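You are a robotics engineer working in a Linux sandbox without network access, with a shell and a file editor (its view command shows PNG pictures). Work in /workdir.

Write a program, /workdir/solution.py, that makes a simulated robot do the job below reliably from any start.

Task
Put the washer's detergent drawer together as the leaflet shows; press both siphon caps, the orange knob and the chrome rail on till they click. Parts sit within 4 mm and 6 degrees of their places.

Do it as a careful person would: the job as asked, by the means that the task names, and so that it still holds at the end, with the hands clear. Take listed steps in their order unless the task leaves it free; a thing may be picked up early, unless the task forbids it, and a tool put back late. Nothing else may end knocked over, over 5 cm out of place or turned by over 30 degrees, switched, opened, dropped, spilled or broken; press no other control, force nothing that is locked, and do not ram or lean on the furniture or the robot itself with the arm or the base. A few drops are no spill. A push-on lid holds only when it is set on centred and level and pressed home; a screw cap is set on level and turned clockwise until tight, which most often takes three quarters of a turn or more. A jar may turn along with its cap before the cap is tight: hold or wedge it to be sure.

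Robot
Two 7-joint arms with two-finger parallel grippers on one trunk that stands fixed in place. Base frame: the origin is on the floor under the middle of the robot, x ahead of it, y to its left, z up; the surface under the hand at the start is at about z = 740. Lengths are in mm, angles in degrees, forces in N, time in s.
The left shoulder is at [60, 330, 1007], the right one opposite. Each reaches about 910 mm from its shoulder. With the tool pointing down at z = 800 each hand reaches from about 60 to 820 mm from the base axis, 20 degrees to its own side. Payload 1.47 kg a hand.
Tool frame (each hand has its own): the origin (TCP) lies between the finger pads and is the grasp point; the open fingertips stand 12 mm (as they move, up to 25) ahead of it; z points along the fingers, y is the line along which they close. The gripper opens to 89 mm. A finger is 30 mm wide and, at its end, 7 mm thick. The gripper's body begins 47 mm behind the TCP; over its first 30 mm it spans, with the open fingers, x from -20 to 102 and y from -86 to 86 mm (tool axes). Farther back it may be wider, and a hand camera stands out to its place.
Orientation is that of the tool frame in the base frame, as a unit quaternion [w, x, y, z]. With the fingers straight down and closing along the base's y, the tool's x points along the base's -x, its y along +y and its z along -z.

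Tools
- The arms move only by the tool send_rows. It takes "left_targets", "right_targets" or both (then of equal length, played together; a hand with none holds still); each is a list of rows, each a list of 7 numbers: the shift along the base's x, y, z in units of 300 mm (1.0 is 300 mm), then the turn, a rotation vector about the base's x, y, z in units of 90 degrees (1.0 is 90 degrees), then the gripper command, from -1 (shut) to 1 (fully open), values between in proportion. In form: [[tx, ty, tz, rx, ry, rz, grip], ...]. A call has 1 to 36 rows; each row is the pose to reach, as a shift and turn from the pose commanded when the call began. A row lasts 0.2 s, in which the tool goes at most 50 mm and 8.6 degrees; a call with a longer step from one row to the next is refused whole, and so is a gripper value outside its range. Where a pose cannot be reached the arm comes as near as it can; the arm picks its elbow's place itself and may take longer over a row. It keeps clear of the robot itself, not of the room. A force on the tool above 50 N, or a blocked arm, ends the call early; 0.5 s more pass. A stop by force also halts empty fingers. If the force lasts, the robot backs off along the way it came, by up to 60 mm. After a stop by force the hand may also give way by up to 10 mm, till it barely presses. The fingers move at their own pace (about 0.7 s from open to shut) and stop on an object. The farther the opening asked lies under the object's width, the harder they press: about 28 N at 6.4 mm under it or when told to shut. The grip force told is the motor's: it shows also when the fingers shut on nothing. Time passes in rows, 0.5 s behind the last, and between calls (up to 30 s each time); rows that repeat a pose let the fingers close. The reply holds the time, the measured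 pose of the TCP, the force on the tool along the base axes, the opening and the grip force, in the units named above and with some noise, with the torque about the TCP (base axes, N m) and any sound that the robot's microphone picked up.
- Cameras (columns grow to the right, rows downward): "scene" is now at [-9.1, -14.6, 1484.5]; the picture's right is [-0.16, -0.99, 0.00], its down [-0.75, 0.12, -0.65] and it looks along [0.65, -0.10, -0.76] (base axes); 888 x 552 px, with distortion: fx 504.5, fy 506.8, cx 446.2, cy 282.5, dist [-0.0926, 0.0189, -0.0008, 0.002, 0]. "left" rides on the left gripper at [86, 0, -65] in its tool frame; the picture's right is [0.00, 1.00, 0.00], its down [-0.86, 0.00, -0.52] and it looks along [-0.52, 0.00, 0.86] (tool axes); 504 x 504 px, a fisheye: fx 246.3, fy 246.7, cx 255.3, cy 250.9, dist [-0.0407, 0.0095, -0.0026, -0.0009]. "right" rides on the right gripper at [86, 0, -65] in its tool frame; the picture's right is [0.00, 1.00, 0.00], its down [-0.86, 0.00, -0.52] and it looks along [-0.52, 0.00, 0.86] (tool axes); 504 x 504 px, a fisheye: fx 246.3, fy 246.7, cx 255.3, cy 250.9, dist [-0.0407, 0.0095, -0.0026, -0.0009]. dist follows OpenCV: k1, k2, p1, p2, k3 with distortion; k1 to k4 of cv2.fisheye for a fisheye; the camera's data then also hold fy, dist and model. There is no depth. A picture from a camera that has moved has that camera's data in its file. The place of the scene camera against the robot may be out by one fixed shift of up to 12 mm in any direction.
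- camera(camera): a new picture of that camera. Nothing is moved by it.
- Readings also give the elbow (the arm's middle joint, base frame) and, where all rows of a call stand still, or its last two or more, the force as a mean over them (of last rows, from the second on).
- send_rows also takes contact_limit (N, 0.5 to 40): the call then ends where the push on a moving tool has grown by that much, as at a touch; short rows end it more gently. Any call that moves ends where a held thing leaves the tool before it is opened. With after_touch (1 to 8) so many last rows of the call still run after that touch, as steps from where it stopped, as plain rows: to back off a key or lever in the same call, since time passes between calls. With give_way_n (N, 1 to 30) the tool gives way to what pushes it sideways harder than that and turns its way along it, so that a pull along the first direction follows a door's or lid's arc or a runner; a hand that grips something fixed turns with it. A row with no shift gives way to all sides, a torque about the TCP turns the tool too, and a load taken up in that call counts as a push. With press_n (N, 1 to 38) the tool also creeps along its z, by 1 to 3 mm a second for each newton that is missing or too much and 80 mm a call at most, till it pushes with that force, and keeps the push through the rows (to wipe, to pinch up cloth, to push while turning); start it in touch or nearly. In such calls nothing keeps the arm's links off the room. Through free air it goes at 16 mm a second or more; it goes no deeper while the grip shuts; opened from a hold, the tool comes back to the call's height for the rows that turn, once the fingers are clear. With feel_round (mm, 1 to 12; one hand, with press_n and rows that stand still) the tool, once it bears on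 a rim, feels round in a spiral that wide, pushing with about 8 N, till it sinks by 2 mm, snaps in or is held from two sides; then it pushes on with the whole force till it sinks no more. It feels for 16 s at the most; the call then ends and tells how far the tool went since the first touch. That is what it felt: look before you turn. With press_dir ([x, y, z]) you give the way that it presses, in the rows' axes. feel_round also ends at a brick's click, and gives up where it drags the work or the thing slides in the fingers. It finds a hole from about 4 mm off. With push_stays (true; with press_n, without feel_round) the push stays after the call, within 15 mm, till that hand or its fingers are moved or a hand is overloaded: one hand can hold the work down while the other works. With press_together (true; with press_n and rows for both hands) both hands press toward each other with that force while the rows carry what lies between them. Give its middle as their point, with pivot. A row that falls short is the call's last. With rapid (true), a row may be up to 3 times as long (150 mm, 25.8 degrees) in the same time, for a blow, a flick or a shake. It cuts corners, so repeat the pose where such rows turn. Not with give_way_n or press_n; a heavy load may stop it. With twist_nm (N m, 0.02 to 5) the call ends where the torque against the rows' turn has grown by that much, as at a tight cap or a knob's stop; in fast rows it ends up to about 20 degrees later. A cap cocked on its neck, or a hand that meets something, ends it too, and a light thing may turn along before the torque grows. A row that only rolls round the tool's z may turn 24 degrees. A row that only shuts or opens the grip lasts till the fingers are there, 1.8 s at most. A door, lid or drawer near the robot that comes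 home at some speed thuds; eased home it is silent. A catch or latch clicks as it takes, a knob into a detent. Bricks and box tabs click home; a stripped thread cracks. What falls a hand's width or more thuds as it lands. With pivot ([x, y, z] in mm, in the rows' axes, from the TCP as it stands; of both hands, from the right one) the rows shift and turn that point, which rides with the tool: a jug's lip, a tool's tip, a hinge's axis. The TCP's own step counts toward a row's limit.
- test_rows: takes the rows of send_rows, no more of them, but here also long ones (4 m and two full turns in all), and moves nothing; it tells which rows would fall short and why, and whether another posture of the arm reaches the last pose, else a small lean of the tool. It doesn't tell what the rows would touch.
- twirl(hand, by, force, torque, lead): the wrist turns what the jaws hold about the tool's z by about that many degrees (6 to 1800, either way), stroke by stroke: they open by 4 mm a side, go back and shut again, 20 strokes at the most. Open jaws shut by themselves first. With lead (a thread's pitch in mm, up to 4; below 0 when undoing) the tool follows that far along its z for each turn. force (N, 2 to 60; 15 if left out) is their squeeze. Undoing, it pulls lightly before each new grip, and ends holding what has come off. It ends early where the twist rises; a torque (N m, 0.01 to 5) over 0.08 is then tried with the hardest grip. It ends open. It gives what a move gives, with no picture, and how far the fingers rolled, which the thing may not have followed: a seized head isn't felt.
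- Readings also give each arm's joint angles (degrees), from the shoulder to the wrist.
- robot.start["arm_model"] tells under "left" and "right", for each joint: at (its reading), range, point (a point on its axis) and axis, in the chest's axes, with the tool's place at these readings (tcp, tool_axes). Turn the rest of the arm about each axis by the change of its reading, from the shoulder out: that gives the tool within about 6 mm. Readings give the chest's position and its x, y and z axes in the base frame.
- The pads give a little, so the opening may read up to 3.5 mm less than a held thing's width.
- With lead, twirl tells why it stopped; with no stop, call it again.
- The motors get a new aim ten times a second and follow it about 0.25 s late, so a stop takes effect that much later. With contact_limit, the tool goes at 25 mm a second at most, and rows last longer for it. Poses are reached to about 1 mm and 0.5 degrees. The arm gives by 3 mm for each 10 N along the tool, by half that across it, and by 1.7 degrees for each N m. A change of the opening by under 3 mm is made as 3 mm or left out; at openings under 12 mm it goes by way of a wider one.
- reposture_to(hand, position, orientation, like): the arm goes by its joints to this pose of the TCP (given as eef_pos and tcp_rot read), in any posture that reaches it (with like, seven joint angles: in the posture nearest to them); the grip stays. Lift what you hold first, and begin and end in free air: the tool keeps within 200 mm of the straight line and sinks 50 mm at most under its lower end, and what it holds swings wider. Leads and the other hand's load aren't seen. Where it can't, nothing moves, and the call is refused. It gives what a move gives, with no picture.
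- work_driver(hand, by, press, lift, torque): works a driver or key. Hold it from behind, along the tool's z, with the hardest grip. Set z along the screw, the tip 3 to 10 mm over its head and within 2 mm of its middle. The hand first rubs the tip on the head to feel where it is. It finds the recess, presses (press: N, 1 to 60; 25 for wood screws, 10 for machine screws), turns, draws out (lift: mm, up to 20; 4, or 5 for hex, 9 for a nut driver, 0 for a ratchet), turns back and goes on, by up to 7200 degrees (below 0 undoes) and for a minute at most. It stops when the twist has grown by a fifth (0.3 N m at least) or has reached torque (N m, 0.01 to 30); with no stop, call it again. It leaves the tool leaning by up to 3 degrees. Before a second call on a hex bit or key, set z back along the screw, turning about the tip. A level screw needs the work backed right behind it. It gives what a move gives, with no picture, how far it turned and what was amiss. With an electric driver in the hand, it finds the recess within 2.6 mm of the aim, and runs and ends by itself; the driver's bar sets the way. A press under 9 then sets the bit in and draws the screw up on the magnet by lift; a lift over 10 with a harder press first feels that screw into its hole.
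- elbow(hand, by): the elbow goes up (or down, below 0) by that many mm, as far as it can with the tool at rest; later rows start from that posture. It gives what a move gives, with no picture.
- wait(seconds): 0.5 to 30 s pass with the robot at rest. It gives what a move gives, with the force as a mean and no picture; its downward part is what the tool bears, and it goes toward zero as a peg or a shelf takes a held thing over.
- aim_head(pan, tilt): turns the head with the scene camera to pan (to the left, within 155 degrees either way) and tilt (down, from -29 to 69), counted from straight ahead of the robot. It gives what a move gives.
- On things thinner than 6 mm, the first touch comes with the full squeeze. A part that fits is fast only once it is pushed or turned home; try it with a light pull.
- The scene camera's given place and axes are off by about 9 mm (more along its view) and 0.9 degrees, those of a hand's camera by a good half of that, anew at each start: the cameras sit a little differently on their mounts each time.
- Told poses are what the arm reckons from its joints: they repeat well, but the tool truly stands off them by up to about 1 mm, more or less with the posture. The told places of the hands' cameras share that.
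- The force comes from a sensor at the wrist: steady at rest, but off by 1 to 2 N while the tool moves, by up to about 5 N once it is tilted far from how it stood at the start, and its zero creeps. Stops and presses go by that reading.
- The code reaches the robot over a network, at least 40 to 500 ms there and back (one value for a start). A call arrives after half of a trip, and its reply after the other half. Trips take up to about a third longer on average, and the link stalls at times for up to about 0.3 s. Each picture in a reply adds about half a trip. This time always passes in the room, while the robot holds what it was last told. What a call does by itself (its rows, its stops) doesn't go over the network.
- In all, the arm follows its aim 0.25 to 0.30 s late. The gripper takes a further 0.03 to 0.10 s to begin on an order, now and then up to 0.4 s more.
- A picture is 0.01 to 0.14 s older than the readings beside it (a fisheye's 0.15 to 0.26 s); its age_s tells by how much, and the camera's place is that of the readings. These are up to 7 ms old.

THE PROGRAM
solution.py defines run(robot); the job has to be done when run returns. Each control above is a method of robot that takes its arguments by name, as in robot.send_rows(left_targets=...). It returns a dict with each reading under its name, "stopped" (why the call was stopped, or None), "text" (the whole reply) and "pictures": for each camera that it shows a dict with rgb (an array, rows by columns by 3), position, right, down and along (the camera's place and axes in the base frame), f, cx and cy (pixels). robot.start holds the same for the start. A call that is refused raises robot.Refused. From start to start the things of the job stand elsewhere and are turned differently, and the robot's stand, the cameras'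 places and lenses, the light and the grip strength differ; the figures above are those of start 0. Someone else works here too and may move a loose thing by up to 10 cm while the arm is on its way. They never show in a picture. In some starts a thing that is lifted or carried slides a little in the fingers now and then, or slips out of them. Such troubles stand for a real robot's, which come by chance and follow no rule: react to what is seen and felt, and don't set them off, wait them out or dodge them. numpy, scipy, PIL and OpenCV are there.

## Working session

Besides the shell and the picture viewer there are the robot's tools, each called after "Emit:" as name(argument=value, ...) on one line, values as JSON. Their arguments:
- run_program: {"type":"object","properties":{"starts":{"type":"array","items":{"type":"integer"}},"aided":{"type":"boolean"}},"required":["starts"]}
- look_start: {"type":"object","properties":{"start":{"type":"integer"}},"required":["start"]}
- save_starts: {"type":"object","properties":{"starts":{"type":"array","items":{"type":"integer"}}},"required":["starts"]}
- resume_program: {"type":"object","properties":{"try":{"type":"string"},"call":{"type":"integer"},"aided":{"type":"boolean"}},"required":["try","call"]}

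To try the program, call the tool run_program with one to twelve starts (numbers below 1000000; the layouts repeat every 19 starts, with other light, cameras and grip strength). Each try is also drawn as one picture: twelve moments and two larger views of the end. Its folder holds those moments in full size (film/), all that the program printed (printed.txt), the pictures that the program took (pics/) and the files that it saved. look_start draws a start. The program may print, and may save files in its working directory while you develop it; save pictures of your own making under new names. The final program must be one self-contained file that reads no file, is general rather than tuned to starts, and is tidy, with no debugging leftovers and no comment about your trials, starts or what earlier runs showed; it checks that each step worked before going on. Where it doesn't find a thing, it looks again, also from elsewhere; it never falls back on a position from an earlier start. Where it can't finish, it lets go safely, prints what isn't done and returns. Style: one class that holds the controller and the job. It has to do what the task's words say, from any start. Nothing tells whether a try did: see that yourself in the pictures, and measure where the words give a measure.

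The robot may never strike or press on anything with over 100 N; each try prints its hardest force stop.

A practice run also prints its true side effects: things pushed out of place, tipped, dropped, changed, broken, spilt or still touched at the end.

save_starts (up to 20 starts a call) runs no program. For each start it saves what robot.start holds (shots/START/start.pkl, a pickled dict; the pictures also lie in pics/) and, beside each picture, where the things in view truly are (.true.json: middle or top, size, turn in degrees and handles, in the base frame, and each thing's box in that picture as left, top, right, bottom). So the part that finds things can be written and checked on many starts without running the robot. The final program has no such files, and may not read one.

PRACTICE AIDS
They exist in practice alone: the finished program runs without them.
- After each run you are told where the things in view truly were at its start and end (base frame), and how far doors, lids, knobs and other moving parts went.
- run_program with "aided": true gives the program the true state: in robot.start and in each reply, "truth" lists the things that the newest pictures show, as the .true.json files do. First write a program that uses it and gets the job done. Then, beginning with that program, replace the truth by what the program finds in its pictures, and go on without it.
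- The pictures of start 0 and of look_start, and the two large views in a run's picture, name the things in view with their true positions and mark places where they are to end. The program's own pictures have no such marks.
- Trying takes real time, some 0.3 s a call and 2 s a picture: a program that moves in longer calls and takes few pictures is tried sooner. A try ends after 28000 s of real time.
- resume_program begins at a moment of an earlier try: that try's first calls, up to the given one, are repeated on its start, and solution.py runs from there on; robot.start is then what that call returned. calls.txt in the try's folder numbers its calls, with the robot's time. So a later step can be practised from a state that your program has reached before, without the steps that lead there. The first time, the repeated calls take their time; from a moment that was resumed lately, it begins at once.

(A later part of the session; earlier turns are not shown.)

```bash
cd /workdir; cat src/4_job.py
```

```text
# ---------------------------------------------------------------- the job

TABLE = 740.0  # roughly; its height is taken by touch
CLEAR = 96.0  # above the table: the parts and the finished drawer are lower than this
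CARRY = 20.0  # the longest step of a row with a part in the hand
CROSS_WALL = np.array([3.25, -7.25, 30.0])  # the shell is carried by this point
END_WALLS = np.array([[3.25, -98.75, 30.0], [3.25, 98.75, 30.0]])  # from too far off, it is drawn by one of these
WALL_JOINT = np.array([-20.25, -7.25, 50.0])  # its height is felt here
OFF_ACROSS, OFF_ALONG = (0, 10, -10), (0, -12, 12, -24, 24)  # how far a camera may be off, across and along its view
NUDGES = ((0, 0), (0, -0.9), (0, 0.9), (1.2, 0), (-1.2, 0))  # tried in turn where a part does not go in
LOOSE = (8, 8, 8, 10, 10, 10)  # how far a fallen part may lie from a guess
FALLS = {"panel": (X * 90, X * -90, X * 0), "rail": (X * 0, X * 90)}  # how the colourless parts may lie
ATTEMPTS = 6  # at one step
ROUNDS = 2  # through the leaflet


class Setback(Exception):
    """A step did not go as planned."""


class DrawerAssembly:
    def __init__(self, robot):
        self.robot, self.reading = robot, robot.start
        self.opening = dict.fromkeys(HANDS, OPEN)
        self.mount = dict.fromkeys(("scene", *HANDS), np.eye(4))  # how each camera is off its told place
        self.white = dict.fromkeys(("scene", *HANDS))  # the shell's colour in each camera
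        self.table = TABLE
        self.bench = None  # the place on the table to work at
        self.at = {}  # where each thing was last seen
        self.held = None
        self.fitted = []  # the parts in the shell
        self.home = set()  # those of them that were felt to sit right
        self.fallen = set()
        self.missed = []  # tool poses at which a grasp came to nothing
        self.clicked = False

    # ------------------------------------------------------------ moving

    def tool(self, hand):
        axes = Rotation.from_quat(np.roll(self.reading[f"{hand}_tcp_rot"], -1)).as_matrix()
        return frame(self.reading[f"{hand}_eef_pos"], axes)

    def gap(self, hand):
        return self.reading[f"{hand}_finger_gap"]

    def holding(self, hand):
        return self.held is not None and self.held.hand == hand

    def held_pose(self):
        return self.tool(self.held.hand) @ self.held.pose

    def send(self, hand, poses, **options):
        """Plays the poses, listening for a click and minding that the held part is still there."""
        start, grip = self.tool(hand), 2 * self.opening[hand] / OPEN - 1
        rows = [np.r_[(pose - start)[:3, 3] / 300, spin_vector(pose @ inverse(start)) / 90, grip].tolist()
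                for pose in poses]
        self.reading = self.robot.send_rows(**{f"{hand}_targets": rows}, **options)
        self.clicked |= bool(re.search(r"heard:.*(snap|click)", self.reading["text"]))
        if self.held and (self.gap(self.held.hand) < self.held.width - 6 or "left the tool" in self.reading["text"]):
            name, pose, self.held = self.held.name, self.held_pose(), None
            self.at[name] = self.settled(name, pose)
            self.fallen.add(name)
            raise Setback(f"the {name} slipped out of the fingers")

    def move(self, hand, goal, gap=None, pace=45):
        """Goes to the goal through free air."""
        if gap is not None:
            self.opening[hand] = gap
        poses = path(hand, self.tool(hand), goal, min(pace, CARRY) if self.holding(hand) else pace)
        if len(poses) > 22:
            self.move(hand, poses[len(poses) // 2], pace=pace)
            return self.move(hand, goal, pace=pace)
        self.send(hand, poses + [goal])
        if self.reading["stopped"]:
            raise Setback(self.reading["stopped"])
        tool = self.tool(hand)
        if length((goal - tool)[:3, 3]) > 15 or length(spin_vector(goal @ inverse(tool))) > 5:
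            raise Setback(f"the {hand} hand does not reach that far")

    def touch(self, hand, shift, force, pace=2):
        """Goes slowly by that shift, or until the tool is pushed; returns whether it was."""
        start = self.tool(hand)
        count = int(min(length(shift) / pace + 1, 36))
        self.send(hand, [shifted(start, shift * (n + 1) / count) for n in range(count)], contact_limit=force)
        return bool(self.reading["stopped"])

    def grip(self, hand, gap):
        self.opening[hand] = float(np.clip(gap, 0, OPEN))
        self.send(hand, [self.tool(hand)] * 2)

    def above(self, hand, pose):
        """The pose, raised till the hand and its load pass over everything, and kept within reach."""
        corners = [gripper(26).corners, gripper(round(self.opening[hand])).corners]
        if self.holding(hand):
            corners.append(moved(self.held.pose, SHAPES[self.held.name].corners))
        clear = max([self.table + CLEAR, *(solid[:, 2].max() + 8 for solid in self.solids(self.at))])
        pose = shifted(pose, Z * max(clear - moved(pose, np.vstack(corners))[:, 2].min(), 0))
        return shifted(pose, inward(hand, pose) * max(stretch(hand, pose) - REACH + 10, 0))

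    def rise(self, hand):
        goal = self.above(hand, self.tool(hand))
        if goal[2, 3] > self.tool(hand)[2, 3] + 3:
            self.move(hand, goal, pace=25)

    def travel(self, hand, goal, gap=None):
        """Goes up, across and down to the goal."""
        self.rise(hand)
        over = self.above(hand, goal)
        self.move(hand, over, gap)
        if over[2, 3] > goal[2, 3]:
            self.move(hand, goal, pace=20)

    def park(self, hand):
        if length(self.tool(hand)[:3, 3] - PARKED[hand]) > 20:
            self.travel(hand, frame(PARKED[hand], DOWN))
        self.straighten(hand)

    def straighten(self, hand):
        """Resets an idle arm whose elbow has drifted to one side."""
        if abs(self.reading[f"{hand}_joint angles"][2]) > 40 and not self.holding(hand):
            self.rise(hand)
            self.reset_arm(hand)

    def reset_arm(self, hand):
        """Takes the arm to its waiting place, in a posture with every joint far from its ends."""
        for _ in range(3):
            with suppress(self.robot.Refused):
                tool = self.tool(hand)
                if length(tool[:3, 3] - PARKED[hand]) > 150 or tool[2, 3] < self.table + 200:
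                    self.send(hand, path(hand, tool, frame(PARKED[hand], tool[:3, :3]), 45))
                self.reading = self.robot.reposture_to(hand=hand, position=PARKED[hand].tolist(),
                                                       orientation=[0, 1, 0, 0], like=[0, 0, 0, 115, 0, 65, 0])
                return
            # No way was found from a wound-up posture: unwind the wrist and stand the tool upright first.
            unwind = SIDE[hand] * np.clip(self.reading[f"{hand}_joint angles"][6], -80, 80)
            self.send(hand, path(hand, self.tool(hand), self.tool(hand) @ level(0, 0, 0, unwind), 45))
            self.send(hand, path(hand, self.tool(hand), frame(PARKED[hand], DOWN), 45))

    def make_way(self, hand, point):
        """Takes the other hand away if it is near where this one is to work."""
        if (point[1] - self.tool(OTHER[hand])[1, 3]) * SIDE[hand] < 330:
            self.park(OTHER[hand])
        self.straighten(hand)

    def hand_for(self, point):
        """The hand on the point's side, with its way made clear."""
        hand = "left" if point[1] > 0 else "right"
        self.make_way(hand, point)
        return hand

    def hand_near(self, name):
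        return min(HANDS, key=lambda hand: length((self.tool(hand)[:3, 3] - self.middle(name))[:2]))

    # ------------------------------------------------------------ what is where

    def planes(self, *without):
        return [faces for name, pose in self.at.items() if name not in without and SHAPES[name] is not TRAY
                for faces in planes_at(pose, SHAPES[name].planes)]

    def solids(self, names):
        return [moved(self.at[name], solid) for name in names for solid in SHAPES[name].solids]

    def middle(self, name):
        return moved(self.at[name], SHAPES[name].centre)

    def seat(self, name):
        return self.at["shell"] @ frame(PARTS[name].seat)

    def on_bench(self):
        shell = self.at["shell"]
        return length((shell[:3, 3] - self.bench)[:2]) < 30 and abs(bearing(shell[:3, 0])) < 10

    def missing(self):
        return [name for name in PARTS if name not in self.home]

    def tips_at(self, point):
        """The tool pose, square to the shell, with the shut fingertips at that point of it."""
        return self.at["shell"] @ frame(point + Z * fingertip(0), DOWN)

    def set_shell(self, pose):
        self.at["shell"] = level(*pose[:2, 3], self.table, bearing(pose[:3, 0]))
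        self.at.update({name: self.seat(name) for name in self.fitted})

    def floor(self, point):
        """The height of the tray or table under the point."""
        on_tray = any((np.abs(moved(inverse(self.at[f"{side} tray"]), point)[:2]) < (125, 120)).all() for side in HANDS)
        return self.table + 4 * on_tray

    def settled(self, name, pose):
        """The pose, lowered or raised till the part touches the tray or table."""
        corners = moved(pose, SHAPES[name].corners)
        return shifted(pose, Z * (self.floor(corners.mean(0)) - corners[:, 2].min()))

    def room(self, pose, gap, names):
        """How far the gripper stays from the table and from these things."""
        hand = gripper(round(gap))
        points = moved(pose, hand.points)
        least = points[:, 2].min() - self.table
        for name in names:
            model, place = SHAPES[name], self.at[name]
            own = moved(inverse(place), points)
            near = ((own > model.corners.min(0) - 8) & (own < model.corners.max(0) + 8)).all(1)
            if near.any():
                least = min(least, clearance(own[near], model.planes).min(),
                            clearance(moved(inverse(pose) @ place, model.points), hand.planes).min())
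        return least

    # ------------------------------------------------------------ looking

    def picture(self, camera):
        shot = self.robot.camera(camera=camera)["pictures"][camera]
        axes = Rotation.from_matrix(np.array([shot["right"], shot["down"], shot["along"]]).T).as_matrix()
        lens = np.array([shot["f"], shot["fy"], shot["cx"], shot["cy"], *shot["dist"]])
        blockers = [planes_of(moved(self.tool(hand), solid)) for hand in HANDS
                    for solid in gripper_solids(self.gap(hand))]
        return View(np.ascontiguousarray(shot["rgb"]), frame(shot["position"], axes) @ self.mount[camera], lens,
                    camera != "scene", self.white[camera], blockers)

    def find_large(self, name, view, centre, half):
        """The best fit for the shell or a tray within that stretch of the table."""
        spread, lifts = ((12, 12, 12, 1, 1, 5), OFF_ALONG) if name == "shell" else ((10, 10, 1, 0.3, 0.3, 5), (0,))
        found = first_sure(best_fit(fit(name, guess, [view], spread) for guess in outline_guesses(
            name, level(0, 0, self.table + lift), view, centre[:2], half, 3)) for lift in lifts)
        sight = found.pose[:3, 3] + 30 * Z - view.pose[:3, 3]
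        place = found.pose[:3, 3] + sight * (self.table - found.pose[2, 3]) / sight[2]
        return found._replace(pose=level(*place, bearing(found.pose[:3, 0])))

    def survey(self):
        """Finds the shell with the head's camera, and returns the picture."""
        for pan, tilt in ((0, 52), (15, 46), (-15, 46)):
            self.reading = self.robot.aim_head(pan=pan, tilt=tilt)
            view = self.picture("scene")
            found = self.find_large("shell", view, (530, 0), (290, 320))
            if found.score > 0.45:
                self.set_shell(found.pose)
                return view
        raise Setback("the shell is not to be seen")

    def find_shell(self, hand):
        """Finds the shell from close above, and returns the picture; asks the head's camera if it is gone."""
        for _ in range(2):
            self.travel(hand, overlooking(hand, moved(self.at["shell"], Z * 50), 230), gap=OPEN)
            view = self.picture(hand)
            found = self.find_large("shell", view, self.at["shell"][:3, 3], (125, 125))
            if found.score > 0.6:
                self.set_shell(found.pose)
                return view
            self.park(hand)
            self.survey()
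        raise Setback("the shell is not where it seemed to be")

    def refit_shell(self, views, covers=()):
        """Brings the shell's place up to date from these pictures."""
        found = fit("shell", self.at["shell"], views, (5, 5, 0.5, 0.2, 0.2, 2), [*self.planes("shell"), *covers])
        if found.score < 0.5:
            raise Setback("the shell has been moved")
        self.set_shell(found.pose)

    def patches(self, name, view, centre):
        """The patches of the part's colour outside the fitted parts, the one nearest to the centre first."""
        return sorted(colour_patches(name, view, self.table + 30, self.solids(self.fitted)),
                      key=lambda patch: length((patch.spot - centre)[:2]))

    def guesses(self, name, view, centre, turns):
        """Rough poses for a loose part that rests in one of these turns."""
        rests = [resting(name, turn) for turn in turns]
        if name in COLOURS:
            return best_covers([cover for patch, rest in product(self.patches(name, view, centre), rests)
                                for cover in resting_covers(name, rest, patch, self.floor(patch.spot))], 4)
        known = [planes_of(solid) for solid in self.solids(["shell", *self.fitted])]
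        if name == "rail":
            known += [faces for side in HANDS for faces in planes_at(self.at[f"{side} tray"], TRAY.planes[1:])]
        return [pose for rest in rests for pose in outline_guesses(
            name, shifted(rest, Z * self.floor(centre)), view, centre[:2], (130, 130), 3, known)]

    def fits(self, name, guesses, views, spread, **options):
        """The fits from these guesses, but for those that would have the white panel where nothing white is."""
        found = (fit(name, guess, views, spread, self.planes(name), **options) for guess in guesses)
        return [one for one in found
                if name != "panel" or white_share(pixels_of(name, one.pose, views[0]), views[0].white) > 0.6]

    def likeliest(self, name, fits, views):
        """Of fits with much the same outline, the one that also has the part's openings right."""
        return max(fits, key=lambda found: found.score + openings_show(name, found.pose, views, self.planes(name)))

    def locate(self, name, view, centre):
        """The best fit for a loose part: where it was, or else, unless it fell, resting as it was supplied."""
        spread = (8, 8, 0.7, 3, 3, 10) if SHAPES[name] is CAP else (8, 8, 0.3, 0.2, 0.2, 10)
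        last = [self.at[name]] if name in self.at else []
< truncated lines 290-565 >
...or solid, faces in zip(self.solids([other]), planes_at(
            self.at[other], SHAPES[other].planes)) if solid[:, 2].max() > corners[:, 2].min() + 3]

        def freedom(tool, shift):
            return (min(3, *(self.room(shifted(tool, shift * share), 0, around) for share in (0, 0.5, 1))),
                    sum(clearance(corners + shift * share, taken).min() for share in (0.25, 0.5, 1)))

        tools = [frame(top + Z * fingertip(0), tool_axes(ahead + turn)) for turn in (0, 45, -45, 90)]
        tool, shift = max(product(tools, lathe([(45, 0)], step=30)), key=lambda way: freedom(*way))
        self.travel(hand, shifted(tool, Z * 10), gap=0)
        self.touch(hand, Z * -25, 3)
        self.send(hand, [shifted(self.tool(hand), shift * max(n, 0) / 10) for n in range(-4, 11)], press_n=5)
        self.at[name] = shifted(self.at[name], shift)
        self.fallen.add(name)
        self.missed.clear()

    def take(self, name):
        """Picks the part up, after a last look from just above it."""
        grasp = self.choose_grasp(name, HANDS)
        if not grasp:
            self.drag(name)
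            raise Setback(f"there was no room to take the {name}")
        hand = grasp.hand
        self.make_way(hand, self.middle(name))
        try:
            for _ in range(4):
                self.travel(hand, grasp.tool @ frame(Z * -HOVER), gap=grasp.opening)
                if not self.observe(self.picture(hand), self.middle(name), name):
                    raise Setback(f"the {name} is gone from where it was")
                better = self.choose_grasp(name, [hand])
                if not better:
                    raise Setback(f"from close by, there is no room to take the {name}")
                grasp = better
                change = inverse(self.tool(hand)) @ grasp.tool @ frame(Z * -HOVER)
                if length(change[:3, 3]) < 15 and length(spin_vector(change)) < 15:
                    break
            else:
                raise Setback(f"the {name} is seen in a new place each time")
            self.move(hand, grasp.tool @ frame(Z * -30), gap=grasp.opening, pace=20)
            self.close_on(hand, name, grasp.tool, grasp.held, grasp.width)
        except Setback:
            self.missed.append(grasp.tool)
            raise
        self.missed.clear()
        del self.at[name]
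        self.move(hand, shifted(self.tool(hand), Z * 22), pace=6)

    def close_on(self, hand, name, tool, held, width):
        """Goes the last of the way to the grasp by touch, and shuts the fingers on the part."""
        self.touch(hand, (tool - self.tool(hand))[:3, 3], 5, pace=4)
        short = (inverse(self.tool(hand)) @ tool)[:3, 3]
        if length(short) > 4:
            raise Setback(f"the fingers met something on the way to the {name}")
        self.grip(hand, width - 10)
        if not -4 < self.gap(hand) - width < 2.5:
            raise Setback(f"the fingers did not close on the {name}")
        self.held = Hold(hand, name, shifted(held, short * [1, 0, 1]), self.gap(hand))

    def middle_ground(self):
        """A point of the bare table between the trays."""
        return np.array([max(self.bench[0] + 170, 540), np.mean([self.at[f"{side} tray"][1, 3] for side in HANDS]),
                         self.table])

    def laid_at(self, spot):
        """The tool pose that has the held part level just over the spot.

        As far as the wrist allows, a standing part faces as in the shell, and a lying one points at the other hand.
        """
        hand, name, held, _ = self.held
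        axes, model = DOWN @ held[:3, :3], SHAPES[name]
        up = max(np.vstack([axes.T, -axes.T]), key=lambda axis: axis[2])
        if name in ROUND and abs(axes[2, 2]) < 0.7:
            up = Z - axes[:, 2] * axes[2, 2]
        ahead = bearing(spot - SHOULDER[hand])
        turn = -bearing(axes[:, 0]) if abs(axes[2, 2]) > 0.7 else -90 * SIDE[hand] - bearing(axes[:, 2])
        heading = ahead + np.clip(wrap(turn - ahead), -TWIST, TWIST)
        goal = frame(axes=spin(Z * heading) @ spin(turn_onto(up, Z)) @ DOWN) @ held
        goal = shifted(goal, spot - moved(goal, model.centre))
        return shifted(goal, Z * (self.table + 14 - moved(goal, model.corners)[:, 2].min())) @ inverse(held)

    def put_down(self):
        """Puts any held part on the bare table, between the trays or else beside the shell."""
        if not self.held:
            return
        hand, name = self.held[:2]
        sign, radius = SIDE[hand], np.ptp(SHAPES[name].corners, axis=0).max() / 2 + 45
        spots = [self.middle_ground() + (x, y * sign, 0) for x, y in product((0, 30, 60), (0, 30, 60, -30))]
        spots += [self.bench + (0, y * sign, 0) for y in range(190, 340, 20)]
        taken = [faces for other, pose in self.at.items() for faces in planes_at(pose, SHAPES[other].planes)]
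        spot = max(spots, key=lambda spot: (stretch(hand, self.laid_at(spot)) < REACH - 15,
                                            min(clearance(np.array([spot + 3 * Z]), taken)[0], radius)))
        self.park(OTHER[hand])
        self.travel(hand, self.laid_at(spot))
        self.touch(hand, Z * -22, 2)
        self.fallen.add(name)
        self.release(16)

    def release(self, margin):
        hand, name = self.held[:2]
        self.at[name], self.held = self.held_pose(), None
        self.grip(hand, self.gap(hand) + margin)
        self.move(hand, shifted(self.tool(hand), Z * 25), pace=10)

    def let_go(self):
        """Lowers a part that cannot be carried anywhere onto what lies under it."""
        if self.held:
            self.touch(self.held.hand, Z * (self.table - self.held_pose()[2, 3] - 100), 3, pace=8)
            self.release(16)

    def hand_over(self, grasp):
        """Passes the held part to the other hand, which takes it by its top in that grasp."""
        giver, name, held, _ = self.held
        taker, axes = grasp.hand, meeting_axes(giver, grasp.tool)
        wanted = inverse(held) @ grasp.tool
        meeting = frame(self.middle_ground() - axes @ moved(held, SHAPES[name].centre), axes)
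        poses = {giver: meeting, taker: meeting @ grasp.tool}
        lift = max((self.above(hand, pose) - pose)[2, 3] for hand, pose in poses.items())
        self.park(taker)
        self.travel(giver, shifted(meeting, Z * lift))
        try:
            for back in (110, 45):
                self.move(taker, self.held_pose() @ wanted @ frame(Z * -back), grasp.opening, pace=back * 0.4)
                self.find_in_hand([self.picture(hand) for hand in HANDS])
            self.move(taker, self.held_pose() @ wanted @ frame(Z * -30), pace=15)
            self.close_on(taker, name, self.held_pose() @ wanted, grasp.held, grasp.width)
        finally:
            idle = giver if self.holding(taker) else taker
            self.grip(idle, self.gap(idle) + 16)
            self.move(idle, self.tool(idle) @ frame(Z * -70), pace=15)
            self.park(idle)
            if self.holding(giver):
                self.put_down()

    def fetch(self, name):
        """Ends with the part held so that it can be put in; takes a new grip on it as often as that needs."""
        for _ in range(6):
            if not self.held:
                self.search(name)
                self.take(name)
            if self.can_put_in(*self.held):
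                return
            grasp = self.passing(*self.held)
            if grasp:
                self.hand_over(grasp)
            else:
                self.put_down()
        raise Setback(f"the {name} cannot be taken the right way up")

    # ------------------------------------------------------------ fitting a part

    def watch(self, hand, point):
        """Turns the hand's camera on that point of the shell, from the hand's own side."""
        self.travel(hand, looking_at(moved(self.at["shell"], point), 290, 90 * SIDE[hand], -29), gap=OPEN)

    def measure(self):
        """Measures the held part against the shell with both hands' cameras."""
        views = [self.picture(hand) for hand in HANDS]
        covers = planes_at(self.held_pose(), SHAPES[self.held.name].planes)
        self.refit_shell(views, covers)
        shell, covers = self.at["shell"], covers + self.planes("shell")
        seen = [fit("shell", shell, [view], (0.7, 0.7, 0.7, 0.1, 0.1, 0.2), covers, reaches=(3, 2)) for view in views]
        if not self.find_in_hand([view._replace(pose=shell @ inverse(found.pose) @ view.pose)
                                  for view, found in zip(views, seen)]):
            self.put_down()
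            raise Setback("the part is not to be made out in the hand")

    def over_seat(self, height):
        """The tool pose that holds the part square over its seat, its underside at that height in the shell."""
        name = self.held.name
        return shifted(self.seat(name), Z * (height - PARTS[name].seat[2])) @ inverse(self.held.pose)

    def line_up(self):
        """Brings the held part to just above its seat, till the pictures show it there."""
        hand, entry = self.held.hand, PARTS[self.held.name].entry
        for _ in range(4):
            self.measure()
            if not placeable(self.held.pose):
                raise Setback(f"the {self.held.name} sits the wrong way round in the fingers")
            goal, tool = self.over_seat(entry), self.tool(hand)
            self.move(hand, goal, pace=15)
            if length((goal - tool)[:3, 3] * [1, 1, 0.2]) < 1.5 and length(spin_vector(goal @ inverse(tool))) < 1.5:
                return

    def put_in(self):
        """Lowers the held part into its seat by touch, and lets go only once it is in."""
        hand, name, _, width = self.held
        part, watcher = PARTS[name], OTHER[hand]
        self.park(watcher)
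        self.travel(hand, self.above(hand, self.over_seat(part.entry)))
        self.watch(watcher, (*part.seat[:2], part.entry + 15))
        for nudge in NUDGES:
            self.line_up()
            if any(nudge):
                self.move(hand, shifted(self.over_seat(part.entry), self.at["shell"][:3, :2] @ nudge), pace=10)
            early = self.release_height(name, self.held.pose, width) or 0
            self.touch(hand, Z * (part.seat[2] + (early or -7) - part.entry), 12)
            proud = (self.held_pose() - self.seat(name))[2, 3]
            if proud < -5:
                raise Setback(f"there is nothing under the {name} to take it")
            if proud < early + 6.5:
                self.release(6)
                self.fitted.append(name)
                self.at[name] = self.seat(name)
                return
            self.move(hand, self.over_seat(part.entry), pace=10)
        self.put_down()
        raise Setback(f"the {name} does not go in")

    def press(self, name):
        """Feels with shut fingers how high the part stands, and pushes it home: if it snaps on, till it clicks."""
        part, hand = PARTS[name], self.hand_near(name)
        top = moved(frame(part.seat), part.top)
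        self.home.discard(name)
        self.travel(hand, self.tips_at(top + Z * 32), gap=0)
        self.refit_shell([self.picture(hand)])
        home = self.tips_at(top)
        self.move(hand, shifted(home, Z * (part.early + 10)), pace=15)
        touched = self.touch(hand, Z * -(part.early + 18), 4)
        for _ in range(3):
            proud = (self.tool(hand) - home)[2, 3]
            if not touched or proud < -3:
                break
            if proud < 2.5 and (self.clicked or not part.snaps):
                self.home.add(name)
                return self.move(hand, shifted(home, Z * 25), pace=12)
            # The arm yields outward under the push; the slant makes up for that.
            push = 32 * (0.18 * inward(hand, home) - Z)
            touched = self.touch(hand, push, 38 if part.snaps and proud < 4 else 15, pace=1.5)
        self.fitted.remove(name)
        self.fallen.add(name)
        raise Setback(f"the {name} is not home")

    def fit_part(self, name):
        if not self.fitted and not self.on_bench():
            self.put_down()
            self.set_up()
        if name not in self.fitted:
            self.fetch(name)
            self.clicked = False
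            self.put_in()
        self.press(name)

    def inspect(self):
        """Looks at the drawer from both sides, and feels for every part that does not show in its seat."""
        self.put_down()
        for hand in sorted(HANDS, key=lambda hand: abs(self.tool(hand)[1, 3])):
            self.watch(hand, (0, 0, 50))
        views = [self.picture(hand) for hand in HANDS]
        self.refit_shell(views)
        for name in [name for name in self.fitted if name in self.home]:
            found = fit(name, self.seat(name), views, (3, 3, 3, 2, 2, 2), self.planes(name))
            off = length(moved(found.pose, SHAPES[name].centre) - self.middle(name))
            if (found.score < 0.35 or off > 4) and not (name == "panel" and "rail" in self.fitted):
                self.clicked = True
                self.press(name)

    # ------------------------------------------------------------ the whole job

    def stand_back(self):
        """Lets go of whatever the fingers have met and takes both arms to their waiting places."""
        for hand in HANDS:
            if not self.holding(hand) and self.opening[hand] < self.gap(hand) - 1:
                self.grip(hand, self.gap(hand) + 10)
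        for hand in sorted(HANDS, key=self.holding):
            self.rise(hand)
            self.reset_arm(hand)

    def persist(self, step, *arguments):
        """Does the step; after a setback it stands back, finds the shell again and begins the step afresh."""
        for attempt in range(ATTEMPTS):
            try:
                if attempt:
                    self.stand_back()
                if attempt and self.bench is not None:
                    self.find_shell(OTHER[self.held.hand] if self.held else self.hand_for(self.middle("shell")))
                return step(*arguments)
            except (Setback, self.robot.Refused) as setback:
                print(f"Setback: {setback}.")
        raise Setback

    def assemble(self):
        """Fits the parts in their order, and does again what the last look shows to have come undone."""
        for _ in range(ROUNDS):
            with suppress(Setback):
                for name in self.missing():
                    self.persist(self.fit_part, name)
            self.persist(self.inspect)
            if not self.missing():
                return

    def run(self):
        with suppress(Setback):
            self.persist(self.look_around)
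            self.persist(self.set_up)
            self.assemble()
        for step in (self.put_down, self.let_go, self.stand_back):
            with suppress(Setback, self.robot.Refused):
                step()
        print(f"Not done: {', '.join(self.missing())}." if self.missing() else "The drawer is put together.")


def run(robot):
    DrawerAssembly(robot).run()
```

```bash
cd /workdir; sed -n 286,570p src/4_job.py
```

```text
    def locate(self, name, view, centre):
        """The best fit for a loose part: where it was, or else, unless it fell, resting as it was supplied."""
        spread = (8, 8, 0.7, 3, 3, 10) if SHAPES[name] is CAP else (8, 8, 0.3, 0.2, 0.2, 10)
        last = [self.at[name]] if name in self.at else []
        if name in self.fallen:
            return best_fit(self.fits(name, last, [view], spread))
        found = best_fit(self.fits(name, both_ways(name, [self.settled(name, pose) for pose in last]), [view], spread))
        if found.score < 0.7:
            guesses = both_ways(name, self.guesses(name, view, centre, [PARTS[name].rest]))
            found = best_fit([found, *self.fits(name, guesses, [view], spread)])
        return found

    def observe(self, view, centre, wanted):
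        """Notes the loose things near the centre; returns how well the wanted part is seen."""
        side = min(HANDS, key=lambda side: length(self.middle(f"{side} tray") - centre))
        tray = f"{side} tray"
        found = self.find_large(tray, view, self.at[tray][:3, 3], (80, 80))
        if found.score > 0.7:
            self.at[tray] = found.pose
        seen = 0.0
        for name, part in PARTS.items():
            near = length((self.middle(name) - centre)[:2]) < 200 if name in self.at else part.side == side
            if name == wanted or near and name not in (*self.fitted, "rail"):
                found = self.locate(name, view, centre)
                if found.score > (PLAUSIBLE - 0.15 * (name in self.fallen)):
                    self.at[name] = found.pose
                    seen = found.score if name == wanted else seen
        return seen

    def look_down(self, centre, heading=0.0):
        hand = self.hand_for(centre)
        self.travel(hand, overlooking(hand, centre, 270, heading), gap=OPEN)
        return self.picture(hand)

    def find_resting(self, name, centre):
        """Looks for the part, resting as supplied; a doubtful find counts only if it shows from another side too."""
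        for heading in (0, 35, -35):
            seen = self.observe(self.look_down(centre, heading), centre, name)
            if 0 < seen < SURE:
                place = self.middle(name)
                seen = self.observe(self.look_down(place - 40 * X, 0 if heading else 35), place, name)
                if seen and length(self.middle(name) - place) < 6:
                    return True
            if seen >= SURE:
                return True
        return False

    def sightings(self, name, view, centre):
        """The places near the centre at which something like the part shows."""
        if name in COLOURS:
            return [patch.spot for patch in self.patches(name, view, centre) if length(patch.spot - centre) < 220]
        found = best_fit(self.fits(name, self.guesses(name, view, centre, FALLS[name]), [view], LOOSE))
        return [moved(found.pose, SHAPES[name].centre)] if found.score > 0.45 else []

    def examine(self, name, spot):
        """Looks at the spot from above and from three sides; returns whether the part lies there, in whatever way."""
        views, hand = [self.look_down(spot)], self.hand_for(spot)
        self.observe(views[0], spot, None)
        for heading in bearing(spot - SHOULDER[hand]) + np.array([110, 0, -110]):
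            with suppress(Setback):
                self.travel(hand, self.above(hand, looking_at(spot, 240, heading)))
            views.append(self.picture(hand))
        if name in COLOURS:
            patches = [patch for view in views for patch in self.patches(name, view, spot)[:1]
                       if length(patch.spot - spot) < 80]
            guesses = tumbled_guesses(name, patches) if len(patches) > 1 else []
        else:
            guesses = self.guesses(name, views[0], spot, FALLS[name])
        found = best_fit(self.fits(name, guesses, views, LOOSE, reaches=(14, 8, 5, 3, 2, 2)))
        if found.score > 0.45:
            alike = self.fits(name, look_alikes(name, found.pose), views, LOOSE)
            self.at[name] = self.likeliest(name, [found, *alike], views).pose
        return found.score > 0.45

    def search(self, name):
        """Looks for the part where it should be, and then all over the table."""
        likely = self.middle(name) if name in self.at else self.at[f"{PARTS[name].side} tray"][:3, 3]
        if name not in self.fallen and self.find_resting(name, likely):
            return
        self.fallen.add(name)
        self.at.pop(name, None)
        sweep = [self.bench + (x, y, 0) for x, y in product((-20, 150, 320), range(-540, 400, 180))]
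        examined = []
        for centre in sorted([likely, *sweep], key=lambda spot: length(spot - likely)):
            for spot in self.sightings(name, self.look_down(centre), centre):
                on_table = spot[0] > self.bench[0] - 140
                if on_table and all(length(spot - other) > 30 for other in examined):
                    examined.append(spot)
                    if self.examine(name, spot):
                        return
        raise Setback(f"the {name} is not to be seen")

    def find_in_hand(self, views):
        """Measures how the held part has slid or swung between the flat pads; returns whether it was made out."""
        hand, name, held, _ = self.held
        tool, found = self.tool(hand), best_fit([])

        def fit_from(guess, slide=4.0):
            return fit(name, guess, views, (4, 1, slide, 0.04, 3, 0.04), self.planes(), axes=tool[:3, :3])

        for slide, swing in product((0, 9), (0, 12, -12)):
            if found.score < 0.7:
                other = fit_from(tool @ nudged(held, np.r_[Z * slide, Y * swing], Z * 15))
                found = other if other.score > found.score + 0.05 else found
        if found.score < 0.33:
            return False
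        if held[2, 2] < -0.95 and length((found.pose - tool @ held)[:3, 3]) < 2.5:
            # It has not slid, so the grasp from above tells its height better than the pictures do.
            found = fit_from(tool @ held, slide=0.05)
        if name == "panel":
            found = self.likeliest(name, [found, fit_from(look_alikes(name, found.pose)[1])], views)
        self.held = self.held._replace(pose=inverse(tool) @ found.pose)
        return True

    # ------------------------------------------------------------ getting ready

    def look_around(self):
        """Finds the shell, the trays, and a place to work at within easy reach of both hands."""
        for hand in HANDS:
            self.reset_arm(hand)
        view = self.survey()
        for side in HANDS:
            self.at[f"{side} tray"] = self.find_large(f"{side} tray", view, (620, 260 * SIDE[side]), (200, 200)).pose
        self.bench = self.find_bench(view)

    def find_bench(self, view):
        """The nearest place at which the finished drawer has bare table all round it."""
        image, valid, grid = from_above(view, (450, 0), (300, 500), self.table, 5)
        shell = cv2.dilate(outline_mask(view, [moved(self.at["shell"], SHAPES["shell"].corners)]), np.ones((9, 9)))
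        white = np.median(pixels_of("shell", self.at["shell"], view), axis=0)
        bare = valid & (length(chroma(image) - chroma(white) - WOOD, axis=-1) < 0.17)
        taken = np.float32(~bare & (sample(shell, project(view, grid)) == 0))
        taken = cv2.blur(cv2.morphologyEx(taken, cv2.MORPH_OPEN, np.ones((3, 3))), (63, 51), anchor=(34, 19))
        return grid.reshape(-1, 3)[np.argmin(20000 * taken + length((grid[..., :2] - (430, 0)) * (1, 3), axis=-1))]

    @contextmanager
    def shell_in_hand(self, hand, wall):
        """Takes the shell by the wall under the fingers; afterward lowers it onto the table and lets go."""
        self.move(hand, self.tips_at(wall + Z * 36), pace=20)
        if self.touch(hand, Z * -36, 6, pace=4):
            raise Setback("the fingers landed on the shell")
        self.grip(hand, 0)
        held = inverse(self.tool(hand)) @ self.at["shell"]
        try:
            yield self.tool(hand)
        finally:
            self.touch(hand, Z * -45, 4, pace=4)
            self.set_shell(self.tool(hand) @ held)
            self.grip(hand, 24)

    def bring_shell(self):
        """Sets the shell down at the place of work, its front toward the right hand."""
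        hand = self.hand_for(self.middle("shell"))
        for _ in range(4):
            view = self.find_shell(hand)
            if self.on_bench():
                return
            far = stretch(hand, self.tips_at(CROSS_WALL)) > REACH - 10
            wall = min(END_WALLS, key=lambda wall: moved(self.at["shell"], wall)[0]) if far else CROSS_WALL
            self.travel(hand, self.tips_at(wall + Z * 45), gap=24)
            self.align(hand, [view, self.picture(hand)])
            with self.shell_in_hand(hand, wall) as tool:
                if far:
                    self.move(hand, shifted(tool, Z * 3 - X * 110), pace=12)
                else:
                    goal = shifted(level(*self.bench) @ inverse(self.at["shell"]) @ tool, Z * 35)
                    self.move(hand, shifted(tool, Z * 35), pace=12)
                    self.move(hand, frame(goal[:3, 3], tool[:3, :3]), pace=CARRY)
                    self.move(hand, goal)
        raise Setback("the shell does not stay at the place of work")

    def feel_table(self):
        """Takes the table's height from a light touch on the shell's walls."""
        hand = self.hand_near("shell")
        self.travel(hand, self.tips_at(WALL_JOINT + Z * 14), gap=0)
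        if not self.touch(hand, Z * -26, 3):
            raise Setback("the shell is not under the fingers")
        self.table = self.tool(hand)[2, 3] - fingertip(0) - WALL_JOINT[2]
        self.set_shell(self.at["shell"])

    def calibrate(self, hand):
        """Takes views of the shell from all round, to learn the hand's camera by them."""
        self.park(OTHER[hand])
        views = []
        for heading, pitch, aside in ((-90, 0, (60, 0)), (-30, 31, (-30, -70)), (30, -10, (-30, 70)), (90, 0, (60, 0))):
            self.travel(hand, looking_at(moved(self.at["shell"], (*aside, 50)), 220, heading, pitch), gap=OPEN)
            views.append(self.picture(hand))
        self.align(hand, views)
        self.white[hand] = np.median(np.vstack([pixels_of("shell", self.at["shell"], view) for view in views]), axis=0)

    def align(self, hand, views):
        """Finds the shell's place and the camera's seat on its mount together, from views from different sides."""
        steps = sorted(product(OFF_ACROSS, OFF_ACROSS, OFF_ALONG), key=length)
        singles = [first_sure(fit("shell", shifted(self.at["shell"], view.pose[:3, :3] @ step), [view],
                                  (15, 15, 15, 2, 2, 5), reaches=(16, 8, 5, 3, 2)) for step in steps) for view in views]
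        matches = [single.matches[0] for single in singles]
        guess = level(*singles[0].pose[:2, 3], self.table, bearing(singles[0].pose[:3, 0]))

        def state(x):
            return nudged(guess, x[:6], guess[:3, 3]), frame(x[6:9], spin(x[9:]))

        def residuals(x):
            shell, mount = state(x)
            return np.concatenate([misses(view._replace(pose=view.pose @ mount), shell, match)
                                   for view, match in zip(views, matches)])

        x = np.zeros(12)
        for scale in (10, 2, 0.6):
            x = solve(residuals, x, np.array([30, 30, 0.03, 0.02, 0.02, 5, 5, 5, 10, 1, 1, 1]),
                      np.concatenate([match.weights for match in matches]), scale)
        if min(single.score for single in singles) < 0.5 or np.mean(np.abs(residuals(x)) < 1) < 0.7:
            raise Setback("the views of the shell do not agree")
        shell, change = state(x)
        self.set_shell(shell)
        self.mount[hand] = self.mount[hand] @ change

    def set_up(self):
        """Brings the empty shell to the place of work, and learns the table's height and both hand cameras by it."""
        self.bring_shell()
        self.feel_table()
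        first = self.hand_near("shell")
        for hand in (first, OTHER[first]):
            self.calibrate(hand)

    # ------------------------------------------------------------ taking a part

    def release_height(self, name, held, width):
        """How far above its seat the fingers still have room to let go of the part; None if nowhere."""
        return next((early for early in range(0, PARTS[name].early + 1, 2) if self.room(
            shifted(self.seat(name), Z * early) @ inverse(held), width + 5, ["shell", *self.fitted]) > 1), None)

    def can_put_in(self, hand, name, held, width):
        """Whether a part so held can be set in its seat without leaning toward the other hand."""
        tool = self.seat(name) @ inverse(held)
        return (placeable(held) and stretch(hand, tool) < REACH - 20 and tool[1, 2] * SIDE[hand] < 0.3
                and self.release_height(name, held, width) is not None)

    def passing(self, giver, name, held, width):
        """How the other hand best takes a part that is held so; None if its fingers find no room."""
        for grasp in sorted(takings(giver, name, held), key=lambda grasp: grasp.cost):
            opening = min(grasp.width + 18, OPEN)
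            if (apart(grasp.tool, grasp.width, width) > 2.5
                    and all(apart(grasp.tool @ frame(Z * -back), opening, width) > 1.2 for back in (0, 15, 45))
                    and all(apart(shifted(grasp.tool, Z * back), grasp.width, width + 16) > 1.2 for back in (0, 15, 45))
                    and (grasp.then == "put down" or self.can_put_in(grasp.hand, name, grasp.held, grasp.width))):
                return grasp._replace(opening=opening)
        return None

    def opening_for(self, name, grasp):
        """An opening with which the fingers get to the grasp; None if there is none, or if it failed before."""
        tool, around = grasp.tool, [other for other in self.at if other != name]
        if self.room(tool, grasp.width, around) < 1.2 or any(
                length((tool - missed)[:3, 3]) < 5 and length(spin_vector(tool @ inverse(missed))) < 10
                for missed in self.missed):
            return None
        return next((gap for gap in (min(grasp.width + 18, OPEN), grasp.width + 10) if all(
            self.room(tool @ frame(Z * -back), gap, self.at) > 1.2 for back in (0, 12, 30, 60))), None)

    def choose_grasp(self, name, hands):
        """The easiest grasp that keeps the fingers off everything else, there and in what follows; or None."""
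        follows = {"put in": self.can_put_in, "hand over": self.passing, "put down": lambda *_: True}
        options = [grasp for hand in hands for grasp in grasps(name, hand, self.at[name], self.tool(hand))]
        dead_ends = set()
        for grasp in sorted(options, key=lambda grasp: grasp.cost):
            place, sequel = rough(grasp.tool), (grasp.then, grasp.hand, rough(grasp.held))
            if place in dead_ends or sequel in dead_ends:
                continue
            opening = self.opening_for(name, grasp)
            if opening and follows[grasp.then](grasp.hand, name, grasp.held, grasp.width):
                return grasp._replace(opening=opening)
            dead_ends.add(sequel if opening else place)
        return None

    def drag(self, name):
        """Presses on the part with shut fingers and draws it to where there is most room round it."""
        corners, around = moved(self.at[name], SHAPES[name].corners), [other for other in self.at if other != name]
        top = np.append(self.middle(name)[:2], corners[:, 2].max())
        hand = self.hand_for(top)
        ahead = bearing(top - SHOULDER[hand])
        taken = [faces for other in around for solid, faces in zip(self.solids([other]), planes_at(
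            self.at[other], SHAPES[other].planes)) if solid[:, 2].max() > corners[:, 2].min() + 3]

        def freedom(tool, shift):
            return (min(3, *(self.room(shifted(tool, shift * share), 0, around) for share in (0, 0.5, 1))),
                    sum(clearance(corners + shift * share, taken).min() for share in (0.25, 0.5, 1)))
```

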